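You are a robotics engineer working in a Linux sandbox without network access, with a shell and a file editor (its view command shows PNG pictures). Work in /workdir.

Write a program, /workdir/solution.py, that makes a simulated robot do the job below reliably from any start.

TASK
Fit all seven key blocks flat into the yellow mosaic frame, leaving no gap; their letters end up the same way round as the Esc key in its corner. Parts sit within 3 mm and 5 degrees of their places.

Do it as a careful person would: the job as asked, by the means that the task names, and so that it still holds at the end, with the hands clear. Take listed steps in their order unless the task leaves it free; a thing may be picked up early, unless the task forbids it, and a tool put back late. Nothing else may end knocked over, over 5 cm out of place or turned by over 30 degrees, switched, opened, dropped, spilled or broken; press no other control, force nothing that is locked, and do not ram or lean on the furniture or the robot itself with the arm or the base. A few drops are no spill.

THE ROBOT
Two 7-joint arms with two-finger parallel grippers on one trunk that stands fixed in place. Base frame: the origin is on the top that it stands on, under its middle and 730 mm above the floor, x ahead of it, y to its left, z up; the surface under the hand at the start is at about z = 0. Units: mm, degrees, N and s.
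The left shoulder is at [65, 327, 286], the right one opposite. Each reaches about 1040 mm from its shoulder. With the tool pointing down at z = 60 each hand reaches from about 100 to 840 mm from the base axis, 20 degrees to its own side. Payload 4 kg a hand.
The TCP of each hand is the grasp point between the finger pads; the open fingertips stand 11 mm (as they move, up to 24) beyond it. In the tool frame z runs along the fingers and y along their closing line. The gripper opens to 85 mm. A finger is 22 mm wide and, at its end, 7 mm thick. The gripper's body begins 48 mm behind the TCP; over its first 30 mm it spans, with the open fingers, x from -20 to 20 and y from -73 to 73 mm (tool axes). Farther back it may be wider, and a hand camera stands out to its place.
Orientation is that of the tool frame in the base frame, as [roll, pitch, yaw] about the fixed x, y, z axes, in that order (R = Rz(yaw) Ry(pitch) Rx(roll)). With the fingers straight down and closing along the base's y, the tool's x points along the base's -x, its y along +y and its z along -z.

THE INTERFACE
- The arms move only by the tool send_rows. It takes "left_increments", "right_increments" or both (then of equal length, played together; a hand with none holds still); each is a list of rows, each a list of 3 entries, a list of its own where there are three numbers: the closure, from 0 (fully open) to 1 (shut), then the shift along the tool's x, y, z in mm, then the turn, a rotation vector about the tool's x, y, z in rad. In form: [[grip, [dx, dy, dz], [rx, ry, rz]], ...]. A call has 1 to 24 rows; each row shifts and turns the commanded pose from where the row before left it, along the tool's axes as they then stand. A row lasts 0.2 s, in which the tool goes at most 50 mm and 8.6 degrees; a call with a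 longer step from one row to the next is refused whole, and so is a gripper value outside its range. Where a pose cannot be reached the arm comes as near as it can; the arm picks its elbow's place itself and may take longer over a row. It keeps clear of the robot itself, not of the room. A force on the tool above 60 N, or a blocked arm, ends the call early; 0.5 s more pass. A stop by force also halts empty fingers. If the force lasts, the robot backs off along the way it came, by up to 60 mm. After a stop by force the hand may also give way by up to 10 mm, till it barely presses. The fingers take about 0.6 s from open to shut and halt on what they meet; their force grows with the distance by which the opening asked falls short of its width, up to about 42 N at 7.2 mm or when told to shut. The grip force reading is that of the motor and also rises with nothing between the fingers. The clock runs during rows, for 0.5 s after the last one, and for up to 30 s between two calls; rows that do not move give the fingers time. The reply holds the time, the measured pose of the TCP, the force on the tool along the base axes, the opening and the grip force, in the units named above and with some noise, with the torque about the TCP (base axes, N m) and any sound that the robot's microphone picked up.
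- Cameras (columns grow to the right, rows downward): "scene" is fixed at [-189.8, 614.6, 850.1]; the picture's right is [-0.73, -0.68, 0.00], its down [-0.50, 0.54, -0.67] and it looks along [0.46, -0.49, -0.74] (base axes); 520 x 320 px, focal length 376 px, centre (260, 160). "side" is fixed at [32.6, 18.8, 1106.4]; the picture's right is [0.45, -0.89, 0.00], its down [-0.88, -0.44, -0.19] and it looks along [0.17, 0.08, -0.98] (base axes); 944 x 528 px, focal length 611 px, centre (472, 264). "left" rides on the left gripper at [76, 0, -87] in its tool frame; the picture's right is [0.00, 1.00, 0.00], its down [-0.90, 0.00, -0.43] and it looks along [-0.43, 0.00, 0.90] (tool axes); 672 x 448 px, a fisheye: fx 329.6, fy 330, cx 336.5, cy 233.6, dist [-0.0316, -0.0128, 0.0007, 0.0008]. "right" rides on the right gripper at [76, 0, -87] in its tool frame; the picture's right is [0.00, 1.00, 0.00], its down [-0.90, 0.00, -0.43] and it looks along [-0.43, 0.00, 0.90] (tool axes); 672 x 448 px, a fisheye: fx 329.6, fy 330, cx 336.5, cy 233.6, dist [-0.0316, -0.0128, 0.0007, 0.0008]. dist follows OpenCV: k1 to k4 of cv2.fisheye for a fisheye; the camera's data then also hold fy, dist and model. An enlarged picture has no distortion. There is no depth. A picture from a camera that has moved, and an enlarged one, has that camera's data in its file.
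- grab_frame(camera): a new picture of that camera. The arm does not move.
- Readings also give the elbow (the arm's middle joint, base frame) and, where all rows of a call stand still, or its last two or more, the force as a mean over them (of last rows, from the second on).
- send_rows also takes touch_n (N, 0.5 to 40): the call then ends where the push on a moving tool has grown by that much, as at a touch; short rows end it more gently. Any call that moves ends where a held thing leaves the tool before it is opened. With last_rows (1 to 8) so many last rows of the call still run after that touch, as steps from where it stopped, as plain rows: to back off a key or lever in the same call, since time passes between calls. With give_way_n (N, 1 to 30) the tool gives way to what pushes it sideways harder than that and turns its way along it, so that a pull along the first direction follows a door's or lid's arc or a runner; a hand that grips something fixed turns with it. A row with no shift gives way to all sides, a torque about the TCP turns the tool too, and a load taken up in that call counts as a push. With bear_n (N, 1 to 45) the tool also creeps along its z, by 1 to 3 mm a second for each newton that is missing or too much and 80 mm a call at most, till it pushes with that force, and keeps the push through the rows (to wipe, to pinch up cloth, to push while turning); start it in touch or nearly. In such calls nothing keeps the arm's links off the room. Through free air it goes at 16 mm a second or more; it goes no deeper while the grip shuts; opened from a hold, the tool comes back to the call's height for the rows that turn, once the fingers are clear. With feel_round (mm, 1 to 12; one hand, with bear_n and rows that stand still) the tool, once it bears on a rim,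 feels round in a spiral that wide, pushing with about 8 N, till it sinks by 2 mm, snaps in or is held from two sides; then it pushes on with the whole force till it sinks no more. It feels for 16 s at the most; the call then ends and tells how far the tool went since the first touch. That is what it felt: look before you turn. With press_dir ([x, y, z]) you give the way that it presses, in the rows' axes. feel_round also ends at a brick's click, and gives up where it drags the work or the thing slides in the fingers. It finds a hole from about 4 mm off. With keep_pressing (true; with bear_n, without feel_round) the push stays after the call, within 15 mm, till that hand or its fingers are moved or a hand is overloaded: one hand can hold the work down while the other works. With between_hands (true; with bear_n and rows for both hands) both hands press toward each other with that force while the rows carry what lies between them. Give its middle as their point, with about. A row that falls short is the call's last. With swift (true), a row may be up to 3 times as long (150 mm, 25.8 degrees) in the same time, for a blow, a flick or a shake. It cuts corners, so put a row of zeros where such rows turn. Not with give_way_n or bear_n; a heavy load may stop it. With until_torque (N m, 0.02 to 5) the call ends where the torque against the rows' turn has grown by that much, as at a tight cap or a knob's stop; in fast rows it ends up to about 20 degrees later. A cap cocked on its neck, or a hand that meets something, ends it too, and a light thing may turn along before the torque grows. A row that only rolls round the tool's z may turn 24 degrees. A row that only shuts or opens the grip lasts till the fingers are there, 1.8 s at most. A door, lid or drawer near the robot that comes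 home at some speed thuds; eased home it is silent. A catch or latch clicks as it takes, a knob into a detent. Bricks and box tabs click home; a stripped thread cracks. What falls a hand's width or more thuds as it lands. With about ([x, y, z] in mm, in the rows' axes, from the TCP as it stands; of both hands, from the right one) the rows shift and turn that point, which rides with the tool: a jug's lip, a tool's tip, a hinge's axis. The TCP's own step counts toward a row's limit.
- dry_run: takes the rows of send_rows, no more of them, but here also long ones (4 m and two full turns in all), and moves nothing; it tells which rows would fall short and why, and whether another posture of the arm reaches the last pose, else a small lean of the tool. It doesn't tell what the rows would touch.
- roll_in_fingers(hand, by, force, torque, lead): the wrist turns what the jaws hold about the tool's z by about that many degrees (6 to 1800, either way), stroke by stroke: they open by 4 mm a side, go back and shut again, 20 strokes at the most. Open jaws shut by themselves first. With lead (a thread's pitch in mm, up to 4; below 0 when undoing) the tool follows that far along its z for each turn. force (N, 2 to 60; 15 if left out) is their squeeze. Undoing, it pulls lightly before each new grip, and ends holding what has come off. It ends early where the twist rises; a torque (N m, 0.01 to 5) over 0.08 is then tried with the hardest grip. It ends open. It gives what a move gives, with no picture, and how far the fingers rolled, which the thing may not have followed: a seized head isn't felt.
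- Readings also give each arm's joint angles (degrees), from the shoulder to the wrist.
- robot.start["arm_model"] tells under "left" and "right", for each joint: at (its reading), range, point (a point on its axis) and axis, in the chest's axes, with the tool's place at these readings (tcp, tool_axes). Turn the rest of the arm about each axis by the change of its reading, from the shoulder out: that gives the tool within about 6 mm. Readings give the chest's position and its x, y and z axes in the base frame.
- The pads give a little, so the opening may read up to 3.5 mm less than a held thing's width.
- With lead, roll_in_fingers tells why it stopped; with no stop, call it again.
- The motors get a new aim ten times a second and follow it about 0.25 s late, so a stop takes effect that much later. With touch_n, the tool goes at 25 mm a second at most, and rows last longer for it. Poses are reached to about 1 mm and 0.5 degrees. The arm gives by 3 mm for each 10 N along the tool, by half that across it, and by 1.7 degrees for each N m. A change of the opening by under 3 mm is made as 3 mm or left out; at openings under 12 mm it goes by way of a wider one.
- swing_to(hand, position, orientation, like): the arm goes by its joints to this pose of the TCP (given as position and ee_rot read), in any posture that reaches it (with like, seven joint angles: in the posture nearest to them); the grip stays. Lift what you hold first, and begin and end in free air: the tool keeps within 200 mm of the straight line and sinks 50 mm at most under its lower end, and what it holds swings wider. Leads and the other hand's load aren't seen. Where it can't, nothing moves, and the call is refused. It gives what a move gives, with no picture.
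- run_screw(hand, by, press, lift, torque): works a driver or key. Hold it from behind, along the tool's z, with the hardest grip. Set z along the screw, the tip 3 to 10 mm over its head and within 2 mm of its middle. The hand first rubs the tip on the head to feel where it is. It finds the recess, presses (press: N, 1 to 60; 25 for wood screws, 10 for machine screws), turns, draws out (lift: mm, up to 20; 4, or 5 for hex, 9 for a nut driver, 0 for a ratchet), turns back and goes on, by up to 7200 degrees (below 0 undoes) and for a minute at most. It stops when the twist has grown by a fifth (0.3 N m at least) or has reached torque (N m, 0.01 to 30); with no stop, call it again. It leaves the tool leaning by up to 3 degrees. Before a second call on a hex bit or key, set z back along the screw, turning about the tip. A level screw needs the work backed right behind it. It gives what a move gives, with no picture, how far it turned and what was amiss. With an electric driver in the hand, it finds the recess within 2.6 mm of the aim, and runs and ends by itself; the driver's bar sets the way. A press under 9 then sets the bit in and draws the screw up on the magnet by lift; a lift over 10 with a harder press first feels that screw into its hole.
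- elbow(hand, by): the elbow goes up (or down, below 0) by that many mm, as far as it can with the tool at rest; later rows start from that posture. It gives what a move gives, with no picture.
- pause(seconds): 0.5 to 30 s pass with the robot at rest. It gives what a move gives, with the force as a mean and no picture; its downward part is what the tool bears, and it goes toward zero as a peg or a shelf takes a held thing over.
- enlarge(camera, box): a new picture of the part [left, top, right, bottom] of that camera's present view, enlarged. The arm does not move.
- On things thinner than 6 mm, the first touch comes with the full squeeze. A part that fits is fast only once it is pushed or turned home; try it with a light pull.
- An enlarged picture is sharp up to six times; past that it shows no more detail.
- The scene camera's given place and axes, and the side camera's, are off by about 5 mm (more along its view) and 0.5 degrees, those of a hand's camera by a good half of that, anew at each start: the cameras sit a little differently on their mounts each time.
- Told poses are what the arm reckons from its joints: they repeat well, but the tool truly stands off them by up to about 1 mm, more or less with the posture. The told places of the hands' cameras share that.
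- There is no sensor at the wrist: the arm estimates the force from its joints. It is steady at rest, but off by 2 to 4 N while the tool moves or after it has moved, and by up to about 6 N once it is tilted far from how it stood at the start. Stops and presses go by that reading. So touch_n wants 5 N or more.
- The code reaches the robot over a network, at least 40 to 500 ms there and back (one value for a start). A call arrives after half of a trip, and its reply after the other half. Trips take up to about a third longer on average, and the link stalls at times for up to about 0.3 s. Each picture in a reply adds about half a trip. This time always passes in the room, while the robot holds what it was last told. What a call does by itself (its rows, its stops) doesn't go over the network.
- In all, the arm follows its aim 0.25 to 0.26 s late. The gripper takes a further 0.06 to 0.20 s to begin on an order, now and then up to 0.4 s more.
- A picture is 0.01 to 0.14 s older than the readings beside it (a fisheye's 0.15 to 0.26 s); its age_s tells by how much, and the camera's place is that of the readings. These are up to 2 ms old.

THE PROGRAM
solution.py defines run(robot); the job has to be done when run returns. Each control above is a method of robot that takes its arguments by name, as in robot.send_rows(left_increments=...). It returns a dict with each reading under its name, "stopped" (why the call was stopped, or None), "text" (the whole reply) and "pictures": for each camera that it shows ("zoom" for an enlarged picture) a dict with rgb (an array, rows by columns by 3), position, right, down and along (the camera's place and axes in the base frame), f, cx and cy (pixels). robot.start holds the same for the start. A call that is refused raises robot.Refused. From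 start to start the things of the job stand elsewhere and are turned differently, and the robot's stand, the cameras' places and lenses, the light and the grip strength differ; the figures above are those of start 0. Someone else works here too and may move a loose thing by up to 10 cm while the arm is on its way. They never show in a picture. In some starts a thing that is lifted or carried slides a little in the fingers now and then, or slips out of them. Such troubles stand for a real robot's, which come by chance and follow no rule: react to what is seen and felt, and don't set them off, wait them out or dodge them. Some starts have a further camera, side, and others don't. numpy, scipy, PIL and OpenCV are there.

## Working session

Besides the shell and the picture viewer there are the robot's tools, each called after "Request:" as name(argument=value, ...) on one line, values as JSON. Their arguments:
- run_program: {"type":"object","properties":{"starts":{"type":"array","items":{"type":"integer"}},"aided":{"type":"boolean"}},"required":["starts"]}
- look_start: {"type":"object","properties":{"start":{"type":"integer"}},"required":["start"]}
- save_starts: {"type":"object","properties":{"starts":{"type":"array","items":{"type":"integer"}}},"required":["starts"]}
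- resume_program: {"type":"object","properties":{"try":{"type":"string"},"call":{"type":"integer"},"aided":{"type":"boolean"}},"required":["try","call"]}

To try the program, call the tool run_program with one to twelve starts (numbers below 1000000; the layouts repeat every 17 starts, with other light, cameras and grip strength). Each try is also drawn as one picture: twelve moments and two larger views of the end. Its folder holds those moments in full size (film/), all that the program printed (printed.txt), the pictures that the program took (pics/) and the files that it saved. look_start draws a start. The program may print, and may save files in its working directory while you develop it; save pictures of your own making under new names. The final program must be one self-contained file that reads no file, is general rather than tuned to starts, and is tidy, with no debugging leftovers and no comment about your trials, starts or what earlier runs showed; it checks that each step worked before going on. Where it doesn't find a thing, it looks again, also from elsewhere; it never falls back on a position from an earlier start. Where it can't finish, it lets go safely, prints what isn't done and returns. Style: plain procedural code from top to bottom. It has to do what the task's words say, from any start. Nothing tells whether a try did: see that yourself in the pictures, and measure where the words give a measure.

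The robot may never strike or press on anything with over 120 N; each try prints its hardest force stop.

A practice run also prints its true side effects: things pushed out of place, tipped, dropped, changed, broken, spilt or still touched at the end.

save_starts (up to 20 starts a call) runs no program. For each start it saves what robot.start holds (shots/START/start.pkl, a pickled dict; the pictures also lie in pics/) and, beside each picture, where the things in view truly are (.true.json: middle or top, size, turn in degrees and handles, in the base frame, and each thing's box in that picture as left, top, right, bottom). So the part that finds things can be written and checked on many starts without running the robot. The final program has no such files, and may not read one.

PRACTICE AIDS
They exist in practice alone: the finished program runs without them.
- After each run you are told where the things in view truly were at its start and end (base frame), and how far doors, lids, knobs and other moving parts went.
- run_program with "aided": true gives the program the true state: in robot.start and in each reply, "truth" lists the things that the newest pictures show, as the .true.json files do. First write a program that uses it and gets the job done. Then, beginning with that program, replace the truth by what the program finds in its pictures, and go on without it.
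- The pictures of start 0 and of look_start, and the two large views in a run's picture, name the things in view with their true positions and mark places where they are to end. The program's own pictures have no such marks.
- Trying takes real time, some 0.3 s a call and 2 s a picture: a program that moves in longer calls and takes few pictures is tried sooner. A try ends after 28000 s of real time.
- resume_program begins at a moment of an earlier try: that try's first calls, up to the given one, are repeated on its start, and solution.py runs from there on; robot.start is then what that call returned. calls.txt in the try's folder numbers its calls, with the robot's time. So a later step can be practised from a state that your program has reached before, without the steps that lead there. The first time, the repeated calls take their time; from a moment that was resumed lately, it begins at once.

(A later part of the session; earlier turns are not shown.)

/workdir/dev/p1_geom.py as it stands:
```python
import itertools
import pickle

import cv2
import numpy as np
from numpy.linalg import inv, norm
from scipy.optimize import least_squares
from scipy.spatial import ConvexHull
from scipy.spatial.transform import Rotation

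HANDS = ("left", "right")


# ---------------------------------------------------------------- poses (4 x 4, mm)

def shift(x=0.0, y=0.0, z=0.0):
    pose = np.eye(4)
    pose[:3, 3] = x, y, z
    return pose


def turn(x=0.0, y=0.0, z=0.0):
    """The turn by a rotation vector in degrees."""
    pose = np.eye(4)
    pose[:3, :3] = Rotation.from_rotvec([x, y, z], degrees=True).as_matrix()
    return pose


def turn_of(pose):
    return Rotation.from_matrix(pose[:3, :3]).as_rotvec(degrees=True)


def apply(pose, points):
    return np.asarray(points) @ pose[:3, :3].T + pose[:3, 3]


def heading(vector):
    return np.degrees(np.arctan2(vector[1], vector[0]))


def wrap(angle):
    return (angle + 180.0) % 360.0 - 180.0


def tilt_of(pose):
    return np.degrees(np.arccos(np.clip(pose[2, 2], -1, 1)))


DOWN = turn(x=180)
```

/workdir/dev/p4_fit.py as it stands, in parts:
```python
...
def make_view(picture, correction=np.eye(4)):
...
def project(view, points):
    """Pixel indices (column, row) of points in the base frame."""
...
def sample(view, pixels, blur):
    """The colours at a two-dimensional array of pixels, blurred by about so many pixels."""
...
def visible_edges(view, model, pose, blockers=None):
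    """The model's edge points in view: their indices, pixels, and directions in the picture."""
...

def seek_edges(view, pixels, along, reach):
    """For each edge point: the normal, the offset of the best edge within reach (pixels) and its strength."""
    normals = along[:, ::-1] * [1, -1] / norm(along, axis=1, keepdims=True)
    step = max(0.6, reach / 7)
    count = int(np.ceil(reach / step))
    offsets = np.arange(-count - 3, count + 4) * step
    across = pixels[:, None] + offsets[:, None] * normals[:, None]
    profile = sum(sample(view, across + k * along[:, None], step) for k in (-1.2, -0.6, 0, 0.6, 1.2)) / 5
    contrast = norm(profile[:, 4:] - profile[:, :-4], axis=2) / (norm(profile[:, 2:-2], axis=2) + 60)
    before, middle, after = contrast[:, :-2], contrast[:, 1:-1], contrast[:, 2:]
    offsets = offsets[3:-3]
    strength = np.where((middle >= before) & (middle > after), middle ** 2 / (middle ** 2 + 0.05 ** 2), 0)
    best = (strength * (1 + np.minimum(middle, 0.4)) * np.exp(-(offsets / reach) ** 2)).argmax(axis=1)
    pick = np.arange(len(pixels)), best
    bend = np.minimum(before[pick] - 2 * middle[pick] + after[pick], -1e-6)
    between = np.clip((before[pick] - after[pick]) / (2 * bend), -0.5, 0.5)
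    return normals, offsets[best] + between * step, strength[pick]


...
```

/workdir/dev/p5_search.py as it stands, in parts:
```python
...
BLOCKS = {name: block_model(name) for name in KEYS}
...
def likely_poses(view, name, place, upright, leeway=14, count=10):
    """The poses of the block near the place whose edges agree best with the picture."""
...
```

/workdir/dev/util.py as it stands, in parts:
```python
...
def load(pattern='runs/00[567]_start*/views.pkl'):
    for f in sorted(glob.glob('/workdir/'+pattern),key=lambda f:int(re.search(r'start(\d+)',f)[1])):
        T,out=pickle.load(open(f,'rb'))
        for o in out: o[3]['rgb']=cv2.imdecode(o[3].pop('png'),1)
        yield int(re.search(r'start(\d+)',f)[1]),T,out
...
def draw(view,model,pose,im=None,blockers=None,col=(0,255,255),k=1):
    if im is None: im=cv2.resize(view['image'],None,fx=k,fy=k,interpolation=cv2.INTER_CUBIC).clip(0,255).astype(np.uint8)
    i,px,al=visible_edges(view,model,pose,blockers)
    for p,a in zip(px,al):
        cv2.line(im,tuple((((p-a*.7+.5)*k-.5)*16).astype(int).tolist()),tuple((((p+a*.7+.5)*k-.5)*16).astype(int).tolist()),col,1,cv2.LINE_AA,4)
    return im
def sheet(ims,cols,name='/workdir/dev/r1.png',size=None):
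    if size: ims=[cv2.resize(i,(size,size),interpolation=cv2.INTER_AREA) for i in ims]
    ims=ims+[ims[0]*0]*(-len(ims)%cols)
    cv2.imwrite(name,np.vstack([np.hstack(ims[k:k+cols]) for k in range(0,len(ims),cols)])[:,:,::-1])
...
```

```bash
cd /workdir; cat runs/007_start0/log.txt | cut -c1-330
```

```text
21.9 calib 0.7856517748969192
26.2 calib 0.7963089288842349
30.6 calib 0.8173427975658165
30.6 calib [  0.82  -2.78  -3.65   0.3    0.01  -0.02 259.97  67.38  35.32]
34.4 blue seen [-0.19  0.45 -0.29 -0.07 -0.15 -0.39] 0.835750143887939
36.1 pre err [-1.02 -0.2   0.16] [ 0.2  -0.03  0.29] F [1.0, 0.8, 0.7] [0.0, 0.1, 0.09] w 40.3 0.0 None ["right joints allow a turn about the tool's z of: [290.0, -210.0]"]
37.7 at err [-0.16  0.12 -0.14] [ 0.13 -0.09  0.29] F [-0.5, -0.5, 1.4] [0.26, -0.04, -0.16] w 40.3 0.0 None ["right joints allow a turn about the tool's z of: [290.0, -210.0]"]
39.2 shut err [-0.06  0.12  0.16] [ 0.2  -0.03 -0.21] F [-1.1, -0.6, 2.1] [0.29, -0.21, -0.1] w 15.9 41.5 None ["right joints allow a turn about the tool's z of: [290.0, -210.0]"]
40.4 lift err [-0.46  0.02 -0.14] [ 0.13 -0.09 -0.21] F [-1.0, 1.6, -1.4] [-0.14, -0.3, -0.08] w 15.9 42.0 None ["right joints allow a turn about the tool's z of: [310.0, -220.0]"]
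45.7 hover err [-0.35  0.04 -0.68] [-0.03  0.22  0.18] F [0.9, -0.6, -0.4] [0.32, -0.16, 0.1] w 15.9 41.8 None ["right joints allow a turn about the tool's z of: [360.0, -80.0]"]
45.7 held [-0.29 -0.78  1.82 -0.02  1.17 -0.29] 0.4922312300238802
45.7 frame [-0.42  0.24  0.32  0.11 -0.13  0.  ] 0.6416219360468166
47.4 down 36 err [-1.   -0.24 -0.64] [-0.06  0.2   0.29] F [-1.0, -1.5, -0.9] [0.34, -0.1, -0.06] w 15.9 41.4 None ["right joints allow a turn about the tool's z of: [360.0, -80.0]"]
48.8 down 20 err [-0.8  -0.14 -0.74] [-0.06  0.2   0.29] F [-1.3, 0.4, 1.1] [0.24, -0.39, 0.27] w 15.9 41.7 None ["right joints allow a turn about the tool's z of: [360.0, -80.0]"]
50.1 down 11 err [-0.9  -0.04 -0.14] [-0.06  0.2   0.29] F [-0.3, 0.7, 1.1] [0.27, -0.24, 0.04] w 15.9 41.5 None ["right joints allow a turn about the tool's z of: [360.0, -80.0]"]
52.5 touch err [0. 0. 0.] [0. 0. 0.] F [0.4, 0.3, 1.2] [0.06, 0.08, 0.1] w 15.9 42.2 stopped in row 9 (right hand): the force on the tool changed by as much as was asked; the commanded pose now lies on the row's line, as far along as the tool got ["right joints allow a turn about the tool's z of: [360.0, -80.0]", "stopped in row
52.5 off [-0.31  0.34  1.76 -0.03  0.6   0.29]
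69.7 feel err [-2.  -1.6 -0.1] [-0.16 -0.12  0.1 ] F [1.5, 0.8, 8.1] [-0.39, 0.06, 0.03] w 15.9 41.1 None ["right joints allow a turn about the tool's z of: [360.0, -80.0]", 'the right tool went since the first touch: [-2.0, -1.7, -0.1]']
69.7 off [-2.87  0.04  1.67 -0.23  0.6   0.39]
71.7 open err [-1.9 -1.7 -0.1] [-0.16 -0.12 -0.  ] F [-0.2, 2.0, 0.1] [-0.15, -0.09, -0.11] w 23.5 0.1 None ["right joints allow a turn about the tool's z of: [360.0, -80.0]"]
73.0 after [-1.1   0.83  3.53  0.85 -2.25  0.32] 0.5547407445775568
80.7 red seen [  1.     0.65   2.95  -2.29 -11.91  -0.89] 0.576699933221765
82.5 pre err [0.03 0.15 0.17] [-0.19 -0.17  0.18] F [-0.7, 1.9, 1.5] [-0.11, -0.19, -0.09] w 39.7 0.0 None ["right joints allow a turn about the tool's z of: [220.0, -310.0]"]
84.1 at err [0.42 0.06 0.62] [-0.19 -0.17  0.18] F [-0.8, 0.0, 1.0] [0.22, -0.1, -0.1] w 39.7 0.0 None ["right joints allow a turn about the tool's z of: [210.0, -300.0]"]
85.6 shut err [0.52 0.06 0.72] [-0.19 -0.17  0.18] F [-0.7, 0.1, 1.1] [0.24, -0.09, -0.1] w 15.9 42.3 None ["right joints allow a turn about the tool's z of: [210.0, -300.0]"]
86.8 lift err [ 0.52 -0.04  0.22] [-0.19 -0.17  0.18] F [-0.8, -0.4, -1.0] [0.3, -0.13, -0.14] w 15.9 41.7 None ["right joints allow a turn about the tool's z of: [220.0, -320.0]"]
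94.3 hover err [-0.35  0.62 -0.53] [ 0.09 -0.14 -0.12] F [-0.3, 0.1, 0.8] [0.09, -0.07, -0.2] w 15.9 41.8 None ["right joints allow a turn about the tool's z of: [360.0, -80.0]"]
94.3 held [ 0.58  0.45 -1.86  1.53 -0.29 -0.33] 0.45877739344599483
94.3 frame [ 0.54  1.29 -0.17 -0.03  0.03  0.19] 0.5571139385154198
95.8 down 36 err [-0.35 -0.05 -0.11] [-0.34 -0.12  0.16] F [0.0, 1.3, 0.9] [0.08, 0.01, -0.06] w 15.9 42.2 None ["right joints allow a turn about the tool's z of: [360.0, -80.0]"]
97.3 down 20 err [0.05 0.15 0.19] [-0.2  -0.14  0.06] F [-0.4, 0.6, 1.9] [-0.02, -0.06, -0.01] w 15.9 42.4 None ["right joints allow a turn about the tool's z of: [360.0, -80.0]"]
98.5 down 11 err [0.55 0.45 0.59] [-0.14 -0.22  0.06] F [-0.3, 2.8, 2.5] [-0.17, -0.22, -0.03] w 15.9 42.3 None ["right joints allow a turn about the tool's z of: [360.0, -80.0]"]
100.4 touch err [0. 0. 0.] [-0.  0.  0.] F [-0.6, 1.4, 0.7] [-0.19, -0.17, 0.02] w 15.9 41.9 stopped in row 7 (right hand): the force on the tool changed by as much as was asked; the commanded pose now lies on the row's line, as far along as the tool got ["right joints allow a turn about the tool's z of: [360.0, -80.0]", "stoppe
100.4 off [ 0.4  -0.28  7.6  -0.44 -0.5   0.06]
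117.7 feel err [0. 0. 0.] [-0.  0.  0.] F [-0.4, -0.9, 9.8] [0.06, -0.17, -0.16] w 15.9 42.0 None ["right joints allow a turn about the tool's z of: [360.0, -90.0]", 'the right tool went since the first touch: [-0.6, 0.3, -1.5]']
117.7 off [ 0.59  0.27  5.99 -0.06 -0.4  -2.94]
119.6 open err [-0.3 -0.2  0.2] [-0.  0.  0.] F [0.6, 2.5, 0.5] [-0.04, 0.02, -0.12] w 23.5 0.1 None ["right joints allow a turn about the tool's z of: [360.0, -90.0]"]
120.8 after [ 0.57  0.68 -1.32 -0.74 -1.5  -0.16] 0.6541957875544347
125.5 green seen [ 0.54 -0.87  0.33 -0.4  -1.52  0.4 ] 0.7425662282247024
127.3 pre err [ 0.62  0.07 -0.33] [-0.09  0.04  0.2 ] F [-1.2, 0.7, 2.5] [-0.04, -0.3, -0.03] w 39.7 0.0 None ["right joints allow a turn about the tool's z of: [300.0, -190.0]"]
128.9 at err [-0.06 -0.15  0.06] [-0.09  0.04  0.2 ] F [0.6, 1.2, 2.0] [-0.15, 0.08, -0.08] w 39.7 0.0 None ["right joints allow a turn about the tool's z of: [300.0, -190.0]"]
130.3 shut err [ 0.04 -0.15  0.26] [-0.09  0.04  0.2 ] F [0.9, 1.0, 2.3] [-0.16, 0.07, -0.11] w 16.5 41.5 None ["right joints allow a turn about the tool's z of: [300.0, -190.0]"]
131.6 lift err [-0.06 -0.05  0.16] [-0.12 -0.05 -0.2 ] F [0.7, 0.7, -1.0] [0.01, 0.14, -0.13] w 16.5 41.8 None ["right joints allow a turn about the tool's z of: [300.0, -190.0]"]
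134.0 hover err [ 0.68  0.07 -1.07] [ 0.28 -0.17 -0.01] F [-0.6, -0.1, 0.7] [0.28, -0.17, 0.03] w 16.5 42.2 None ["right joints allow a turn about the tool's z of: [280.0, -180.0]"]
134.0 held [-1.51  1.2  -0.41 -0.54  1.33  0.18] 0.7375891943461094
134.0 frame [-0.49  0.79  0.24 -0.22  0.4   0.07] 0.6191669417871232
135.5 down 36 err [ 0.49 -0.3  -0.86] [-0.12 -0.17 -0.  ] F [-0.1, 0.1, 1.1] [0.12, 0.06, -0.06] w 15.9 42.4 None ["right joints allow a turn about the tool's z of: [280.0, -180.0]"]
137.0 down 20 err [ 0.79  0.2  -0.96] [-0.12 -0.17 -0.  ] F [-0.6, -0.1, 0.8] [0.09, -0.09, -0.09] w 15.9 41.3 None ["right joints allow a turn about the tool's z of: [290.0, -180.0]"]
138.2 down 11 err [ 0.59  0.1  -0.96] [-0.12 -0.17 -0.  ] F [-0.6, -0.4, 2.4] [0.21, 0.0, -0.06] w 15.9 41.6 None ["right joints allow a turn about the tool's z of: [290.0, -180.0]"]
140.8 touch err [0. 0. 0.] [ 0.  0. -0.] F [-0.6, -0.4, 0.9] [0.28, 0.05, 0.06] w 15.9 41.3 stopped in row 9 (right hand): the force on the tool changed by as much as was asked; the commanded pose now lies on the row's line, as far along as the tool got ["right joints allow a turn about the tool's z of: [290.0, -180.0]", "stoppe
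140.8 off [ 1.18 -0.31  0.43 -0.6  -0.27 -0.01]
142.4 open err [ 0.   0.  -0.1] [ 0.  0. -0.] F [-0.3, -0.3, 0.2] [0.32, 0.08, 0.07] w 24.1 0.0 None ["right joints allow a turn about the tool's z of: [290.0, -180.0]"]
143.7 after [ 0.39 -0.4   1.04 -0.51  1.43 -0.25] 0.6297908989504177
151.8 calib 0.770570084184059
156.2 calib 0.7414803999599031
160.5 calib 0.7116091255522101
160.5 calib [ -0.04  -1.64   0.5   -0.11  -0.01   0.05 259.07  67.61  35.4 ]
164.2 grey seen [ 0.87  1.25 -0.2  -0.2   0.63 -0.43] 0.7025967581251031
166.0 pre err [ 0.56 -0.13  0.88] [-0.01 -0.13 -0.17] F [0.4, 1.5, 1.8] [-0.26, 0.17, 0.13] w 39.7 0.1 None ["left joints allow a turn about the tool's z of: [80.0, -360.0]"]
167.6 at err [0.48 0.05 0.58] [-0.01 -0.13 -0.17] F [-0.2, -0.8, 1.4] [-0.04, -0.05, 0.16] w 39.7 0.1 None ["left joints allow a turn about the tool's z of: [80.0, -360.0]"]
169.0 shut err [0.58 0.05 0.88] [-0.01 -0.13 -0.07] F [-0.6, -1.1, 1.9] [0.04, -0.09, 0.21] w 15.9 41.2 None ["left joints allow a turn about the tool's z of: [80.0, -360.0]"]
170.2 lift err [0.38 0.15 0.38] [-0.01 -0.13 -0.07] F [-0.8, 0.0, -0.1] [-0.11, -0.13, 0.0] w 15.9 42.0 None ["left joints allow a turn about the tool's z of: [80.0, -360.0]"]
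175.3 hover err [-0.34  0.8  -0.38] [-0.02 -0.14 -0.2 ] F [0.1, 1.6, 1.0] [-0.3, 0.0, 0.09] w 15.9 41.8 None ["left joints allow a turn about the tool's z of: [340.0, -130.0]"]
175.3 held [-0.4   1.39 -2.71  2.18 -0.59 -0.56] 0.6336271147862153
175.3 frame [ 0.39  0.08  0.13 -0.33  0.26 -0.07] 0.6216747008556479
176.8 down 36 err [-0.43  0.21  0.08] [ 0.4  -0.03 -0.18] F [0.8, 0.1, 0.2] [0.02, 0.1, 0.05] w 15.9 41.8 None ["left joints allow a turn about the tool's z of: [340.0, -140.0]"]
178.3 down 20 err [-0.23  0.91 -0.62] [ 0.08 -0.27 -0.27] F [-1.0, -0.5, 1.3] [-0.08, -0.05, 0.18] w 15.9 41.5 None ["left joints allow a turn about the tool's z of: [340.0, -140.0]"]
179.6 down 11 err [-0.13  0.81 -0.52] [ 0.08 -0.27 -0.27] F [-0.4, 0.0, 1.6] [-0.17, -0.01, 0.11] w 15.9 41.1 None ["left joints allow a turn about the tool's z of: [340.0, -140.0]"]
182.0 touch err [0.17 0.41 2.28] [ 0.24 -0.15 -0.27] F [0.3, 0.2, 5.7] [-0.04, 0.1, 0.05] w 15.9 41.5 None ["left joints allow a turn about the tool's z of: [340.0, -140.0]"]
182.0 off [ 0.59  0.33 -0.72  0.11 -0.26 -0.27]
183.8 open err [0.07 0.61 2.28] [ 0.16 -0.21 -0.17] F [-0.4, 0.6, 1.3] [-0.19, -0.03, 0.06] w 23.5 0.0 None ["left joints allow a turn about the tool's z of: [340.0, -140.0]"]
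185.1 after [ 0.94 -0.02  3.06  0.49  0.9  -0.6 ] 0.4945711973218002
187.9 black seen [-1.49  0.73 -1.24  0.51  0.24 -0.17] 0.7803375210717759
189.7 pre err [0.1  0.14 1.12] [ 0.4  -0.1   0.07] F [0.5, 1.2, 0.7] [-0.22, 0.04, 0.03] w 39.7 0.0 None ["left joints allow a turn about the tool's z of: [320.0, -170.0]"]
191.3 at err [-0.22  0.13  0.92] [ 0.4  -0.1   0.07] F [-0.8, -0.1, 1.8] [0.06, -0.14, 0.15] w 39.7 0.0 None ["left joints allow a turn about the tool's z of: [320.0, -170.0]"]
192.5 shut err [-0.02  0.13  1.32] [ 0.37 -0.19  0.07] F [-0.5, -0.2, 2.7] [-0.01, -0.16, 0.12] w 15.9 41.8 None ["left joints allow a turn about the tool's z of: [320.0, -170.0]"]
193.7 lift err [-0.22  0.33  0.62] [ 0.37 -0.19  0.07] F [0.9, 0.5, -0.4] [-0.08, 0.19, 0.16] w 15.9 42.2 None ["left joints allow a turn about the tool's z of: [330.0, -180.0]"]
197.7 hover err [-0.62  0.72  0.15] [ 0.06 -0.03 -0.03] F [0.3, 1.6, -0.1] [-0.29, 0.05, 0.11] w 15.9 42.4 None ["left joints allow a turn about the tool's z of: [240.0, -260.0]"]
197.7 held [-0.31 -0.64 -1.35  0.56  0.59 -0.26] 0.7259967943118948
197.7 frame [ 0.27 -0.02 -0.36  0.35  0.35  0.04] 0.5548507677187902
199.3 down 36 err [-0.46  0.43  0.12] [ 0.1   0.28 -0.33] F [-0.3, 2.1, 0.7] [-0.32, -0.1, -0.03] w 15.9 41.8 None ["left joints allow a turn about the tool's z of: [240.0, -260.0]"]
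200.8 down 20 err [-0.86  0.93  0.22] [ 0.2  -0.38 -0.23] F [-0.9, 0.5, 0.9] [-0.14, -0.09, 0.17] w 15.9 41.4 None ["left joints allow a turn about the tool's z of: [240.0, -250.0]"]
202.0 down 11 err [0.04 0.33 0.52] [ 0.2  -0.38 -0.23] F [-1.0, -0.5, 1.1] [-0.07, -0.06, 0.05] w 15.9 41.2 None ["left joints allow a turn about the tool's z of: [240.0, -250.0]"]
204.7 touch err [0. 0. 0.] [ 0.  0. -0.] F [-1.3, -0.2, 1.9] [0.03, -0.24, 0.23] w 15.9 41.7 stopped in row 9 (left hand): the force on the tool changed by as much as was asked; the commanded pose now lies on the row's line, as far along as the tool got ["left joints allow a turn about the tool's z of: [240.0, -250.0]", "stopped
204.7 off [ 0.64  0.38  0.42  0.24 -0.43 -0.23]
206.1 open err [ 0.1 -0.1  0. ] [ 0.  0. -0.] F [-1.1, -0.4, 1.0] [-0.03, -0.26, 0.21] w 23.5 0.1 None ["left joints allow a turn about the tool's z of: [240.0, -250.0]"]
207.3 after [ 0.68  0.42  1.5   1.03 -2.71 -0.08] 0.5744361317102333
214.0 orange seen [-0.8   0.45  1.76  0.98  1.44 -0.02] 0.6767076112833426
215.8 pre err [ 0.31 -0.42 -0.45] [-0.1  -0.07 -0.07] F [0.8, 0.4, -0.1] [0.05, 0.13, 0.08] w 39.7 0.1 None ["left joints allow a turn about the tool's z of: [360.0, -150.0]"]
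217.4 at err [ 0.24 -0.42 -0.36] [-0.16 -0.15 -0.07] F [0.3, 0.6, 1.1] [-0.13, 0.05, 0.13] w 39.7 0.1 None ["left joints allow a turn about the tool's z of: [360.0, -150.0]"]
218.8 shut err [ 0.24 -0.42 -0.26] [-0.16 -0.15 -0.07] F [0.4, 0.7, 1.2] [-0.13, 0.03, 0.11] w 15.9 42.3 None ["left joints allow a turn about the tool's z of: [360.0, -150.0]"]
220.1 lift err [ 0.04 -0.42 -0.26] [-0.16 -0.15 -0.07] F [1.1, -0.4, 0.1] [0.06, 0.25, 0.06] w 15.9 41.7 None ["left joints allow a turn about the tool's z of: [360.0, -170.0]"]
226.5 hover err [-0.47 -0.48  0.57] [-0.01 -0.02  0.03] F [0.7, 0.0, 1.3] [-0.12, 0.01, 0.13] w 15.9 41.3 None ["left joints allow a turn about the tool's z of: [240.0, -250.0]"]
226.5 held [ 0.78 -1.45 -1.4  -0.83 -1.9  -0.2 ] 0.6356385980656638
226.5 frame [-0.46 -0.01 -0.04 -0.22 -0.58  0.04] 0.46994823374032413
228.1 down 36 err [ 0.11 -0.15  0.38] [-0.06  0.04 -0.09] F [1.5, -0.6, 1.5] [0.1, 0.18, -0.04] w 15.9 42.1 None ["left joints allow a turn about the tool's z of: [240.0, -250.0]"]
229.5 down 20 err [ 0.41 -0.35  0.78] [-0.06  0.04 -0.09] F [0.1, 0.0, 1.1] [-0.1, 0.0, 0.19] w 15.9 42.0 None ["left joints allow a turn about the tool's z of: [240.0, -250.0]"]
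230.8 down 11 err [ 0.41 -0.55  0.78] [-0.06  0.04 -0.19] F [0.5, 0.5, 2.9] [-0.05, 0.16, 0.17] w 15.9 41.5 None ["left joints allow a turn about the tool's z of: [240.0, -250.0]"]
233.3 touch err [0. 0. 0.] [0. 0. 0.] F [0.0, 1.9, 2.2] [-0.35, 0.06, 0.14] w 15.9 41.5 stopped in row 9 (left hand): the force on the tool changed by as much as was asked; the commanded pose now lies on the row's line, as far along as the tool got ["left joints allow a turn about the tool's z of: [240.0, -250.0]", "stopped in r
233.3 off [ 0.15 -0.29  1.47  0.07 -0.33 -0.1 ]
234.8 open err [0.1 0.  0. ] [0. 0. 0.] F [0.2, 1.8, 1.7] [-0.4, 0.09, 0.14] w 23.5 0.0 None ["left joints allow a turn about the tool's z of: [240.0, -250.0]"]
236.0 after [-0.21  0.54  2.34  1.79 -0.85 -0.36] 0.6283413812858267
238.7 cream seen [ 1.79  0.06 -1.02 -2.26  0.12  0.51] 0.5583530416039906
240.5 pre err [ 0.14 -0.08 -0.06] [0.12 0.11 0.09] F [-0.3, 0.3, 0.4] [-0.08, 0.0, 0.24] w 39.7 0.0 None ["left joints allow a turn about the tool's z of: [150.0, -360.0]"]
242.1 at err [ 0.37  0.1  -0.07] [0.12 0.11 0.09] F [-1.5, 0.6, 1.3] [-0.23, -0.29, 0.23] w 39.7 0.1 None ["left joints allow a turn about the tool's z of: [150.0, -360.0]"]
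243.6 shut err [ 0.27  0.1  -0.17] [0.12 0.11 0.19] F [-1.5, 0.4, 1.2] [-0.2, -0.26, 0.24] w 16.5 41.8 None ["left joints allow a turn about the tool's z of: [150.0, -360.0]"]
244.8 lift err [ 0.37 -0.5  -0.17] [0.08 0.02 0.19] F [-1.1, 0.8, 0.4] [-0.23, -0.15, 0.16] w 16.5 42.0 None ["left joints allow a turn about the tool's z of: [170.0, -360.0]"]
249.4 hover err [ 0.05 -0.33 -0.07] [-0.01  0.2  -0.21] F [0.3, 1.9, 0.9] [-0.39, 0.08, 0.03] w 16.5 41.7 None ["left joints allow a turn about the tool's z of: [340.0, -160.0]"]
249.4 held [-0.86  0.41  0.78  0.01  0.05  0.38] 0.5234388907039781
249.4 frame [-0.47  0.43  0.13 -0.25  0.15 -0.09] 0.5367020489160409
251.2 down 36 err [-0.13  0.29 -0.36] [-0.01 -0.04  0.16] F [-0.1, 0.8, 0.9] [-0.3, 0.06, 0.19] w 16.5 42.1 None ["left joints allow a turn about the tool's z of: [340.0, -160.0]"]
252.7 down 20 err [-0.03  0.49 -0.06] [-0.1  -0.09  0.16] F [0.7, 1.6, 1.8] [-0.41, 0.05, 0.07] w 16.5 41.6 None ["left joints allow a turn about the tool's z of: [340.0, -160.0]"]
253.9 down 11 err [ 1.27 -0.81  1.74] [-0.23 -0.07  0.26] F [2.4, -1.2, 6.8] [-0.23, 0.43, 0.19] w 16.5 41.6 None ["left joints allow a turn about the tool's z of: [340.0, -160.0]"]
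255.2 touch err [0. 0. 0.] [ 0.  0. -0.] F [2.5, -1.4, 1.9] [-0.08, 0.2, 0.11] w 16.5 42.1 stopped in row 3 (left hand): the force on the tool changed by as much as was asked; the commanded pose now lies on the row's line, as far along as the tool got ["left joints allow a turn about the tool's z of: [340.0, -160.0]", "stopped i
255.2 off [ 0.77 -1.71 12.43 -0.23 -0.02  0.26]
258.1 feel err [0. 0. 0.] [0. 0. 0.] F [-0.3, -0.3, 1.5] [0.04, -0.09, 0.05] w 15.9 41.8 stopped in row 2 (left hand): it sank and bears again, or is held from two sides; the commanded pose is now the measured one ["left joints allow a turn about the tool's z of: [340.0, -160.0]", 'the left tool went since the first touch: [-1.0
258.1 off [0.37 0.29 0.35 0.07 0.18 0.06]
259.6 open err [ 0.1 -0.1 -0.1] [0. 0. 0.] F [-0.4, -1.2, 0.4] [0.08, -0.05, 0.06] w 23.5 0.1 None ["left joints allow a turn about the tool's z of: [340.0, -160.0]"]
260.8 after [ 0.02 -0.25  2.18  1.49  0.92 -0.57] 0.5855271950125222
```

View /workdir/runs/007_start0/film.png

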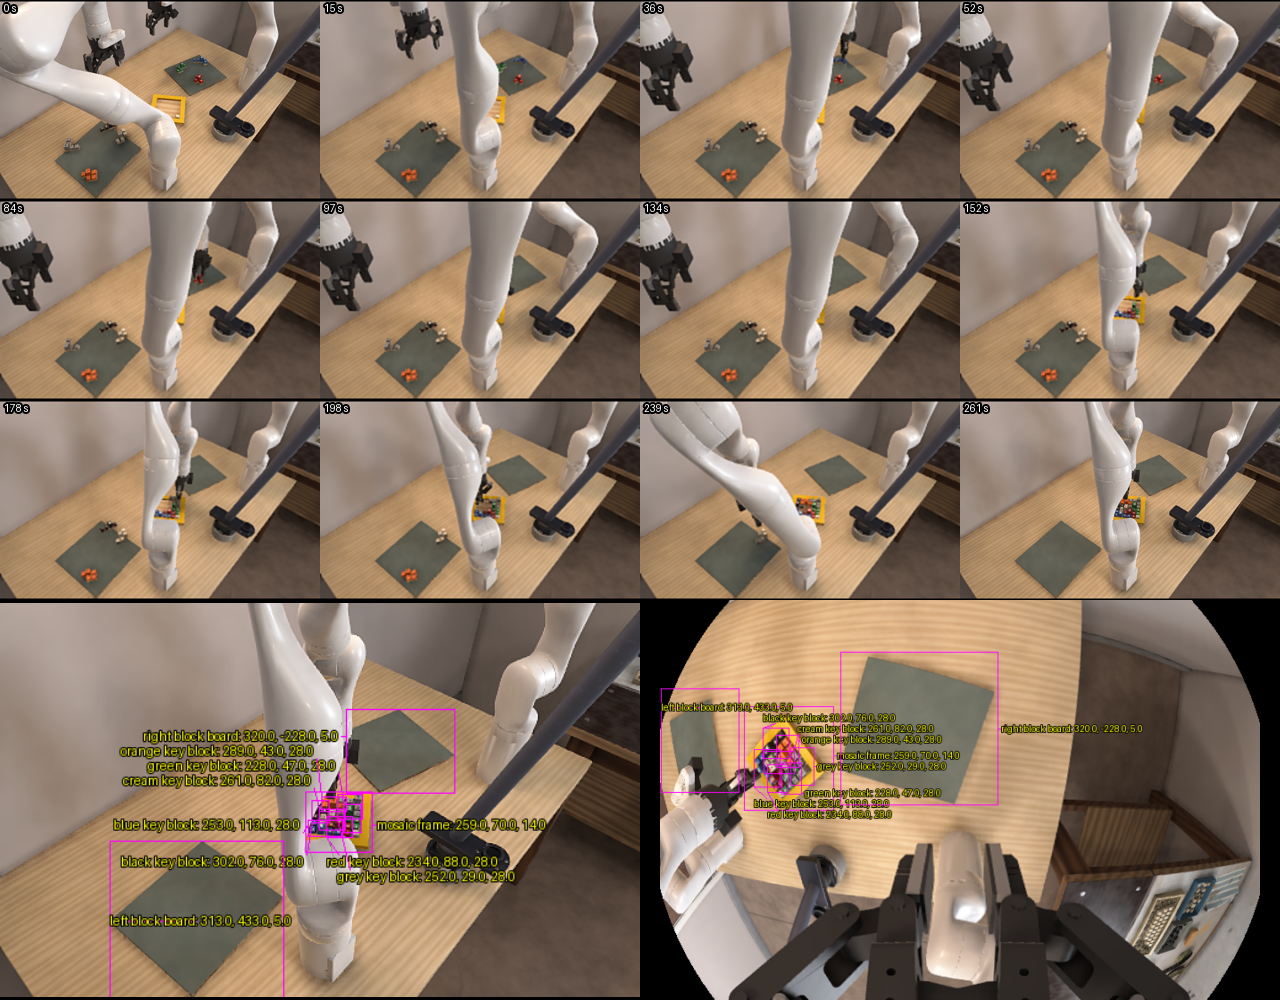

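```bash
cd /workdir; cat > dev/r4.py <<'E'
for f in 'p1_geom p2_motion p3_model p4_fit p5_search util'.split(): exec(open(f'/workdir/dev/{f}.py').read())
V=pickle.load(open('runs/007_start0/views.pkl','rb'))
ims=[]
for tag in ['pick red','held red','frame red','held blue','held cream','frame cream','in cream','after cream','held grey']:
    v=[v for v in V if v['tag']==tag][0];im=cv2.imdecode(v['p']['png'],1);print(tag,im.shape,v['p']['f'])
    o=np.zeros((672,672,3),np.uint8);o[:im.shape[0],:im.shape[1]]=im;ims.append(o)
sheet(ims,3,size=600)
E
python dev/r4.py
```

```text
pick red (672, 672, 3) 1099.5
held red (672, 672, 3) 711.5
frame red (672, 672, 3) 314.4
held blue (672, 672, 3) 715.3
held cream (672, 672, 3) 693.8
frame cream (672, 672, 3) 335.5
in cream (672, 672, 3) 536.4
after cream (672, 672, 3) 515.1
held grey (672, 672, 3) 681.2
```

View /workdir/dev/r1.png

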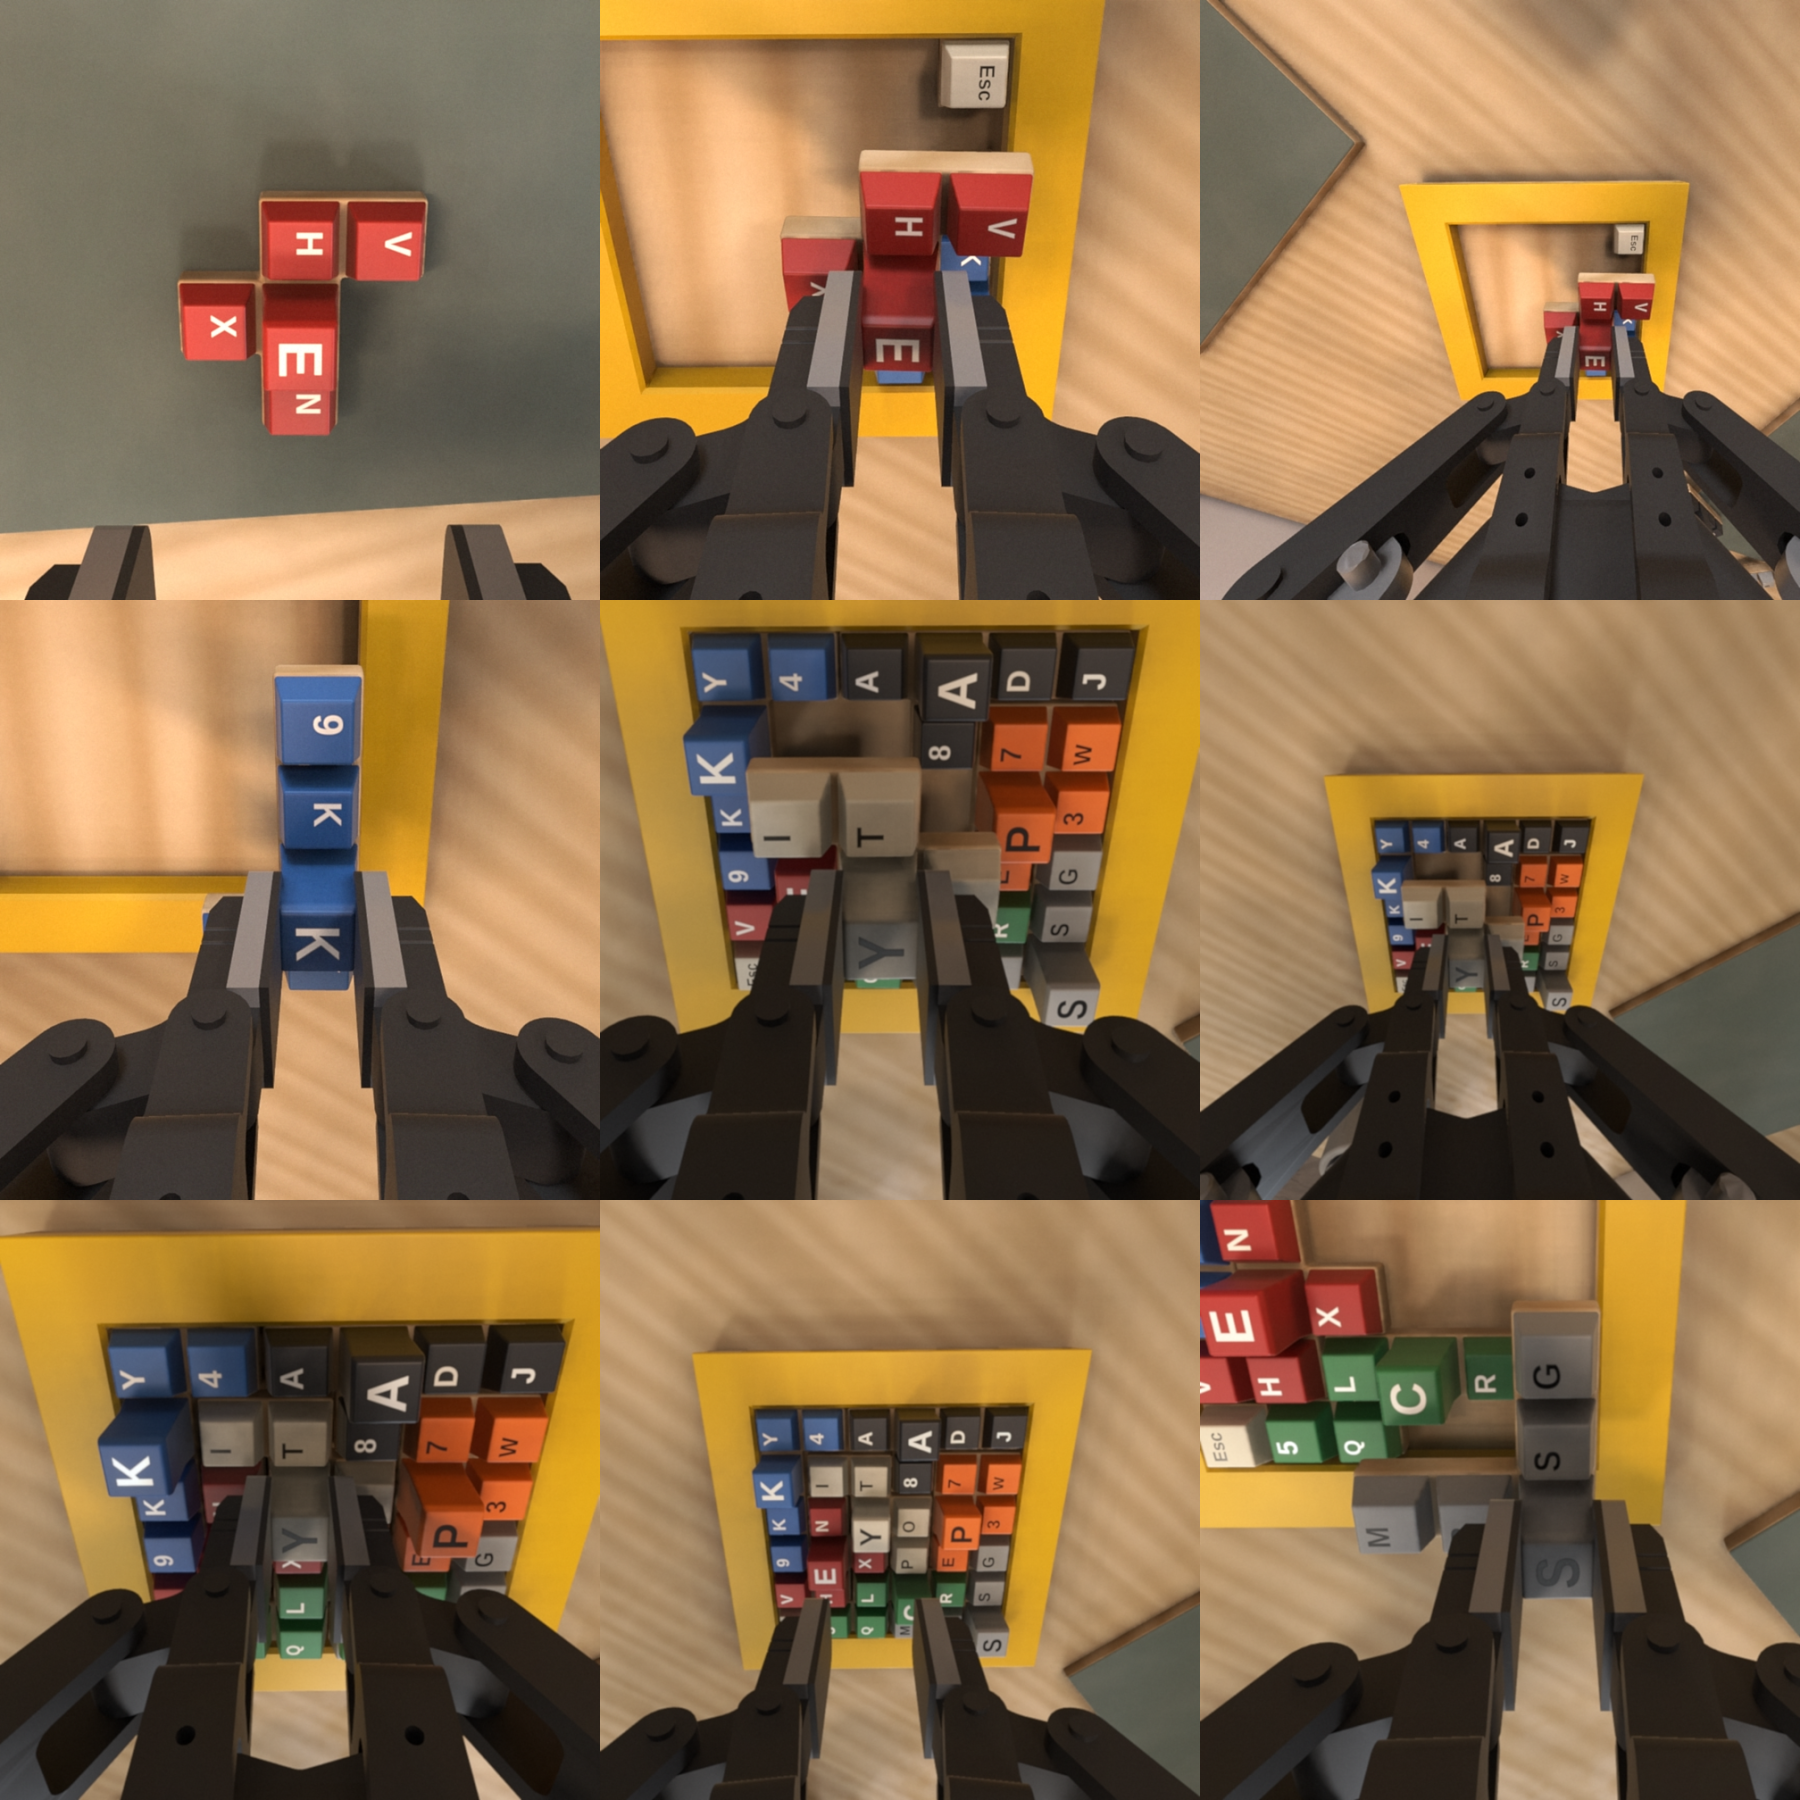

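```bash
cd /workdir; python - <<'E'
s=open('dev/p4_fit.py').read()
i=s.index('def seek_edges')
s=s[:i]+'''def edge_profiles(view, pixels, normals, along, step, count):
    """For each edge point and each step along its normal: the contrast, and the strength of an edge there."""
    across = pixels[:, None] + np.arange(-count - 3, count + 4)[:, None] * step * normals[:, None]
    colours = sum(sample(view, across + k * along[:, None], step) for k in (-1.2, -0.6, 0, 0.6, 1.2)) / 5
    contrast = norm(colours[:, 4:] - colours[:, :-4], axis=2) / (norm(colours[:, 2:-2], axis=2) + 60)
    middle = contrast[:, 1:-1]
    peak = (middle >= contrast[:, :-2]) & (middle > contrast[:, 2:])
    return contrast, peak * middle ** 2 / (middle ** 2 + 0.05 ** 2)


def edge_slopes(view, model, pose, blockers):
    """The visible edge points, their normals, and how a small change of the pose moves them along these."""
    index, pixels, along = visible_edges(view, model, pose, blockers)
    normals = along[:, ::-1] * [1, -1] / norm(along, axis=1, keepdims=True)
    points = apply(pose, model["points"][index])
    pull = np.stack([((project(view, points + step) - pixels) * normals).sum(axis=1) * 10
                     for step in np.eye(3) * 0.1], axis=1)
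    return pixels, normals, along, np.hstack([pull, np.cross(points - middle_of(model, pose), pull) / LEVER])


LEVER = 30.0


def middle_of(model, pose):
    return apply(pose, model["corners"].mean(axis=0))


def changed(model, pose, change):
    middle = middle_of(model, pose)
    return shift(*middle + change[:3]) @ turn(*np.degrees(change[3:] / LEVER)) @ shift(*-middle) @ pose


def pixels_per_mm(view, point):
    return view["focal"][0] / apply(inv(view["camera"]), point)[2]


def fit_pose(view, model, pose, reaches=(1.2, 0.8, 0.5), blockers=None, free=np.eye(6)):
    """Pull the model's edges onto the picture's; gives the pose and the share of edges that were met."""
    scale = pixels_per_mm(view, middle_of(model, pose))
    support = 0.0
    for reach in np.repeat(reaches, 2):
        pixels, normals, along, slopes = edge_slopes(view, model, pose, blockers)
        if len(pixels) < 25:
            return pose, 0.0
        reach = max(reach * scale, 1.8)
        step = max(0.6, reach / 7)
        count = int(np.ceil(reach / step))
        contrast, strength = edge_profiles(view, pixels, normals, along, step, count)
        steps = np.arange(-count, count + 1) * step
        best = (strength * (1 + np.minimum(contrast[:, 1:-1], 0.4)) * np.exp(-(steps / reach) ** 2)).argmax(axis=1)
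        rows = np.arange(len(pixels))
        before, peak, after = (contrast[rows, best + k] for k in range(3))
        offsets = steps[best] + step * np.clip((before - after) / np.minimum(2 * (before + after) - 4 * peak, -1e-6), -0.5, 0.5)
        strength, slopes, misses = strength[rows, best], slopes @ free, offsets
        for _ in range(4):
            weighted = slopes.T * strength / (1 + (misses / (0.35 * reach)) ** 2) ** 2
            change = np.linalg.solve(weighted @ slopes + 0.01 * scale ** 2 * np.eye(len(weighted)), weighted @ offsets)
            misses = offsets - slopes @ change
        support = np.mean(strength * np.exp(-(misses / max(0.4 * scale, 1.2)) ** 2))
        pose = changed(model, pose, free @ change)
    return pose, support


def rival_poses(view, model, pose, blockers, free, spread=1.5, count=3):
    """Other poses nearby that meet many edges, found by a swarm that climbs the edges' strength."""
    pixels, normals, along, slopes = edge_slopes(view, model, pose, blockers)
    if len(pixels) < 25:
        return []
    scale = pixels_per_mm(view, middle_of(model, pose))
    step = max(0.6, 0.2 * scale)
    reach = int(4 * spread * scale / step)
    strength = edge_profiles(view, pixels, normals, along, step, reach)[1]
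    slopes = slopes @ free / step
    basis = inv(np.linalg.cholesky(slopes.T @ slopes / len(slopes) + 0.01 * np.eye(slopes.shape[1]))).T
    slopes = slopes @ basis
    swarm = np.random.default_rng(0).normal(size=(400, len(basis))) * spread * scale / step / np.sqrt(len(basis))
    rows = np.arange(len(slopes))
    for width in (3.0, 2.0, 1.3):
        hills = np.minimum(gaussian_filter1d(strength, width) * width * 2.5, 1)
        rise = np.gradient(hills, axis=1)
        for _ in range(8):
            columns = np.clip(swarm @ slopes.T + reach + 0.5, 0, 2 * reach).astype(int)
            swarm += 2 * width ** 2 * rise[rows, columns] @ slopes / len(rows)
    leaders = []
    for member in swarm[np.argsort(-hills[rows, columns].sum(axis=1))]:
        if len(leaders) < count and all(norm(member - leader) > 1.5 for leader in leaders):
            leaders.append(member)
    return [changed(model, pose, free @ basis @ leader) for leader in leaders]


def best_fit(view, model, poses, blockers=None, free=np.eye(6), spread=1.5):
    """The best fit at or near any of the poses, and its support."""
    fits = sorted((fit_pose(view, model, pose, blockers=blockers, free=free) for pose in poses), key=lambda fit: -fit[1])
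    best, seeds = fits[0], [pose for pose, _ in fits[:2]]
    for _ in range(4):
        rivals = [fit_pose(view, model, rival, (0.8, 0.5), blockers, free)
                  for seed in seeds for rival in rival_poses(view, model, seed, blockers, free, spread)]
        last, best = best, max(rivals + [best], key=lambda fit: fit[1])
        if best[1] < last[1] + 0.01:
            break
        seeds = [best[0]]
    return best
'''
open('dev/p4_fit.py','w').write(s)
s=open('dev/p1_geom.py').read()
s=s.replace('from scipy.optimize','from scipy.ndimage import gaussian_filter1d\nfrom scipy.optimize')
open('dev/p1_geom.py','w').write(s)
E
cat > dev/t_search.py <<'E'
for f in 'p1_geom p2_motion p3_model p4_fit p5_search util'.split(): exec(open(f'/workdir/dev/{f}.py').read())
rng=np.random.default_rng(0);ims=[];t0=time.time();N=0;tf=0;S=[]
for s,T,out in load():
    for kind,h,n,p,tool in out:
        if kind!='survey' and 'key' in n:
            v=make_view(p);name=n.split()[0];t=T[n];m=BLOCKS[name]
            place=np.array([*(t['centre'][:2]+rng.uniform(-10,10,2)),22]);res=[]
            qs=likely_poses(v,name,place,t['tilt']<40,count=4);t1=time.time()
            pose,sup=best_fit(v,m,qs);tf+=time.time()-t1
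            N+=1
            c=m['corners'];err=apply(pose,(c.min(0)+c.max(0))/2)-t['centre']
            bad=norm(err[:2])>9 or abs(wrap(heading(pose[:,0])-t['yaw']))>4 or abs(tilt_of(pose)-t['tilt'])>2.5
            S.append((kind=='near',abs(tilt_of(pose)-t['tilt']),sup))
            if bad or sup<.55:
                print(s,kind,name,'sup %.2f'%sup,err,'tilt %.0f/%d'%(tilt_of(pose),t['tilt']),'BAD' if bad else '')
                if bad or sup<.5: ims.append(draw(v,m,pose))
print(N,time.time()-t0,tf);S=np.array(S)
for k in (0,1): print(np.percentile(S[S[:,0]==k,1:],[5,50,90,100],axis=0).T)
if ims: sheet(ims[:9],3,size=600)
E
OMP_NUM_THREADS=1 python dev/t_search.py
```

```text
Traceback (most recent call last):
  File "/workdir/dev/t_search.py", line 3, in <module>
    for s,T,out in load():
                   ~~~~^^
  File "<string>", line 4, in load
ValueError: too many values to unpack (expected 2)
```

```bash
cd /workdir; sed -i 's/00\[567\]/00[56]/' dev/util.py; OMP_NUM_THREADS=1 python dev/t_search.py
```

```text
18 far grey sup 0.69 [-2.39 -0.3   2.31] tilt 3/0 BAD
19 far blue sup 0.68 [ 0.09  3.3  -3.3 ] tilt 82/93 BAD
21 far blue sup 0.76 [  4.25   8.28 -10.2 ] tilt 14/15 BAD
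21 far green sup 0.75 [  5.6    8.07 -10.74] tilt 11/11 BAD
21 near green sup 0.80 [  8.65  -3.03 -10.53] tilt 10/11 BAD
26 far orange sup 0.72 [1.82 1.67 1.92] tilt 3/0 BAD
26 near blue sup 0.77 [0.23 1.79 4.2 ] tilt 3/0 BAD
135 70.58685183525085 28.086498022079468
[[ 0.12  0.49  1.36 11.45]
 [ 0.62  0.75  0.8   0.83]]
[[0.12 0.45 1.16 2.62]
 [0.67 0.78 0.81 0.85]]
```

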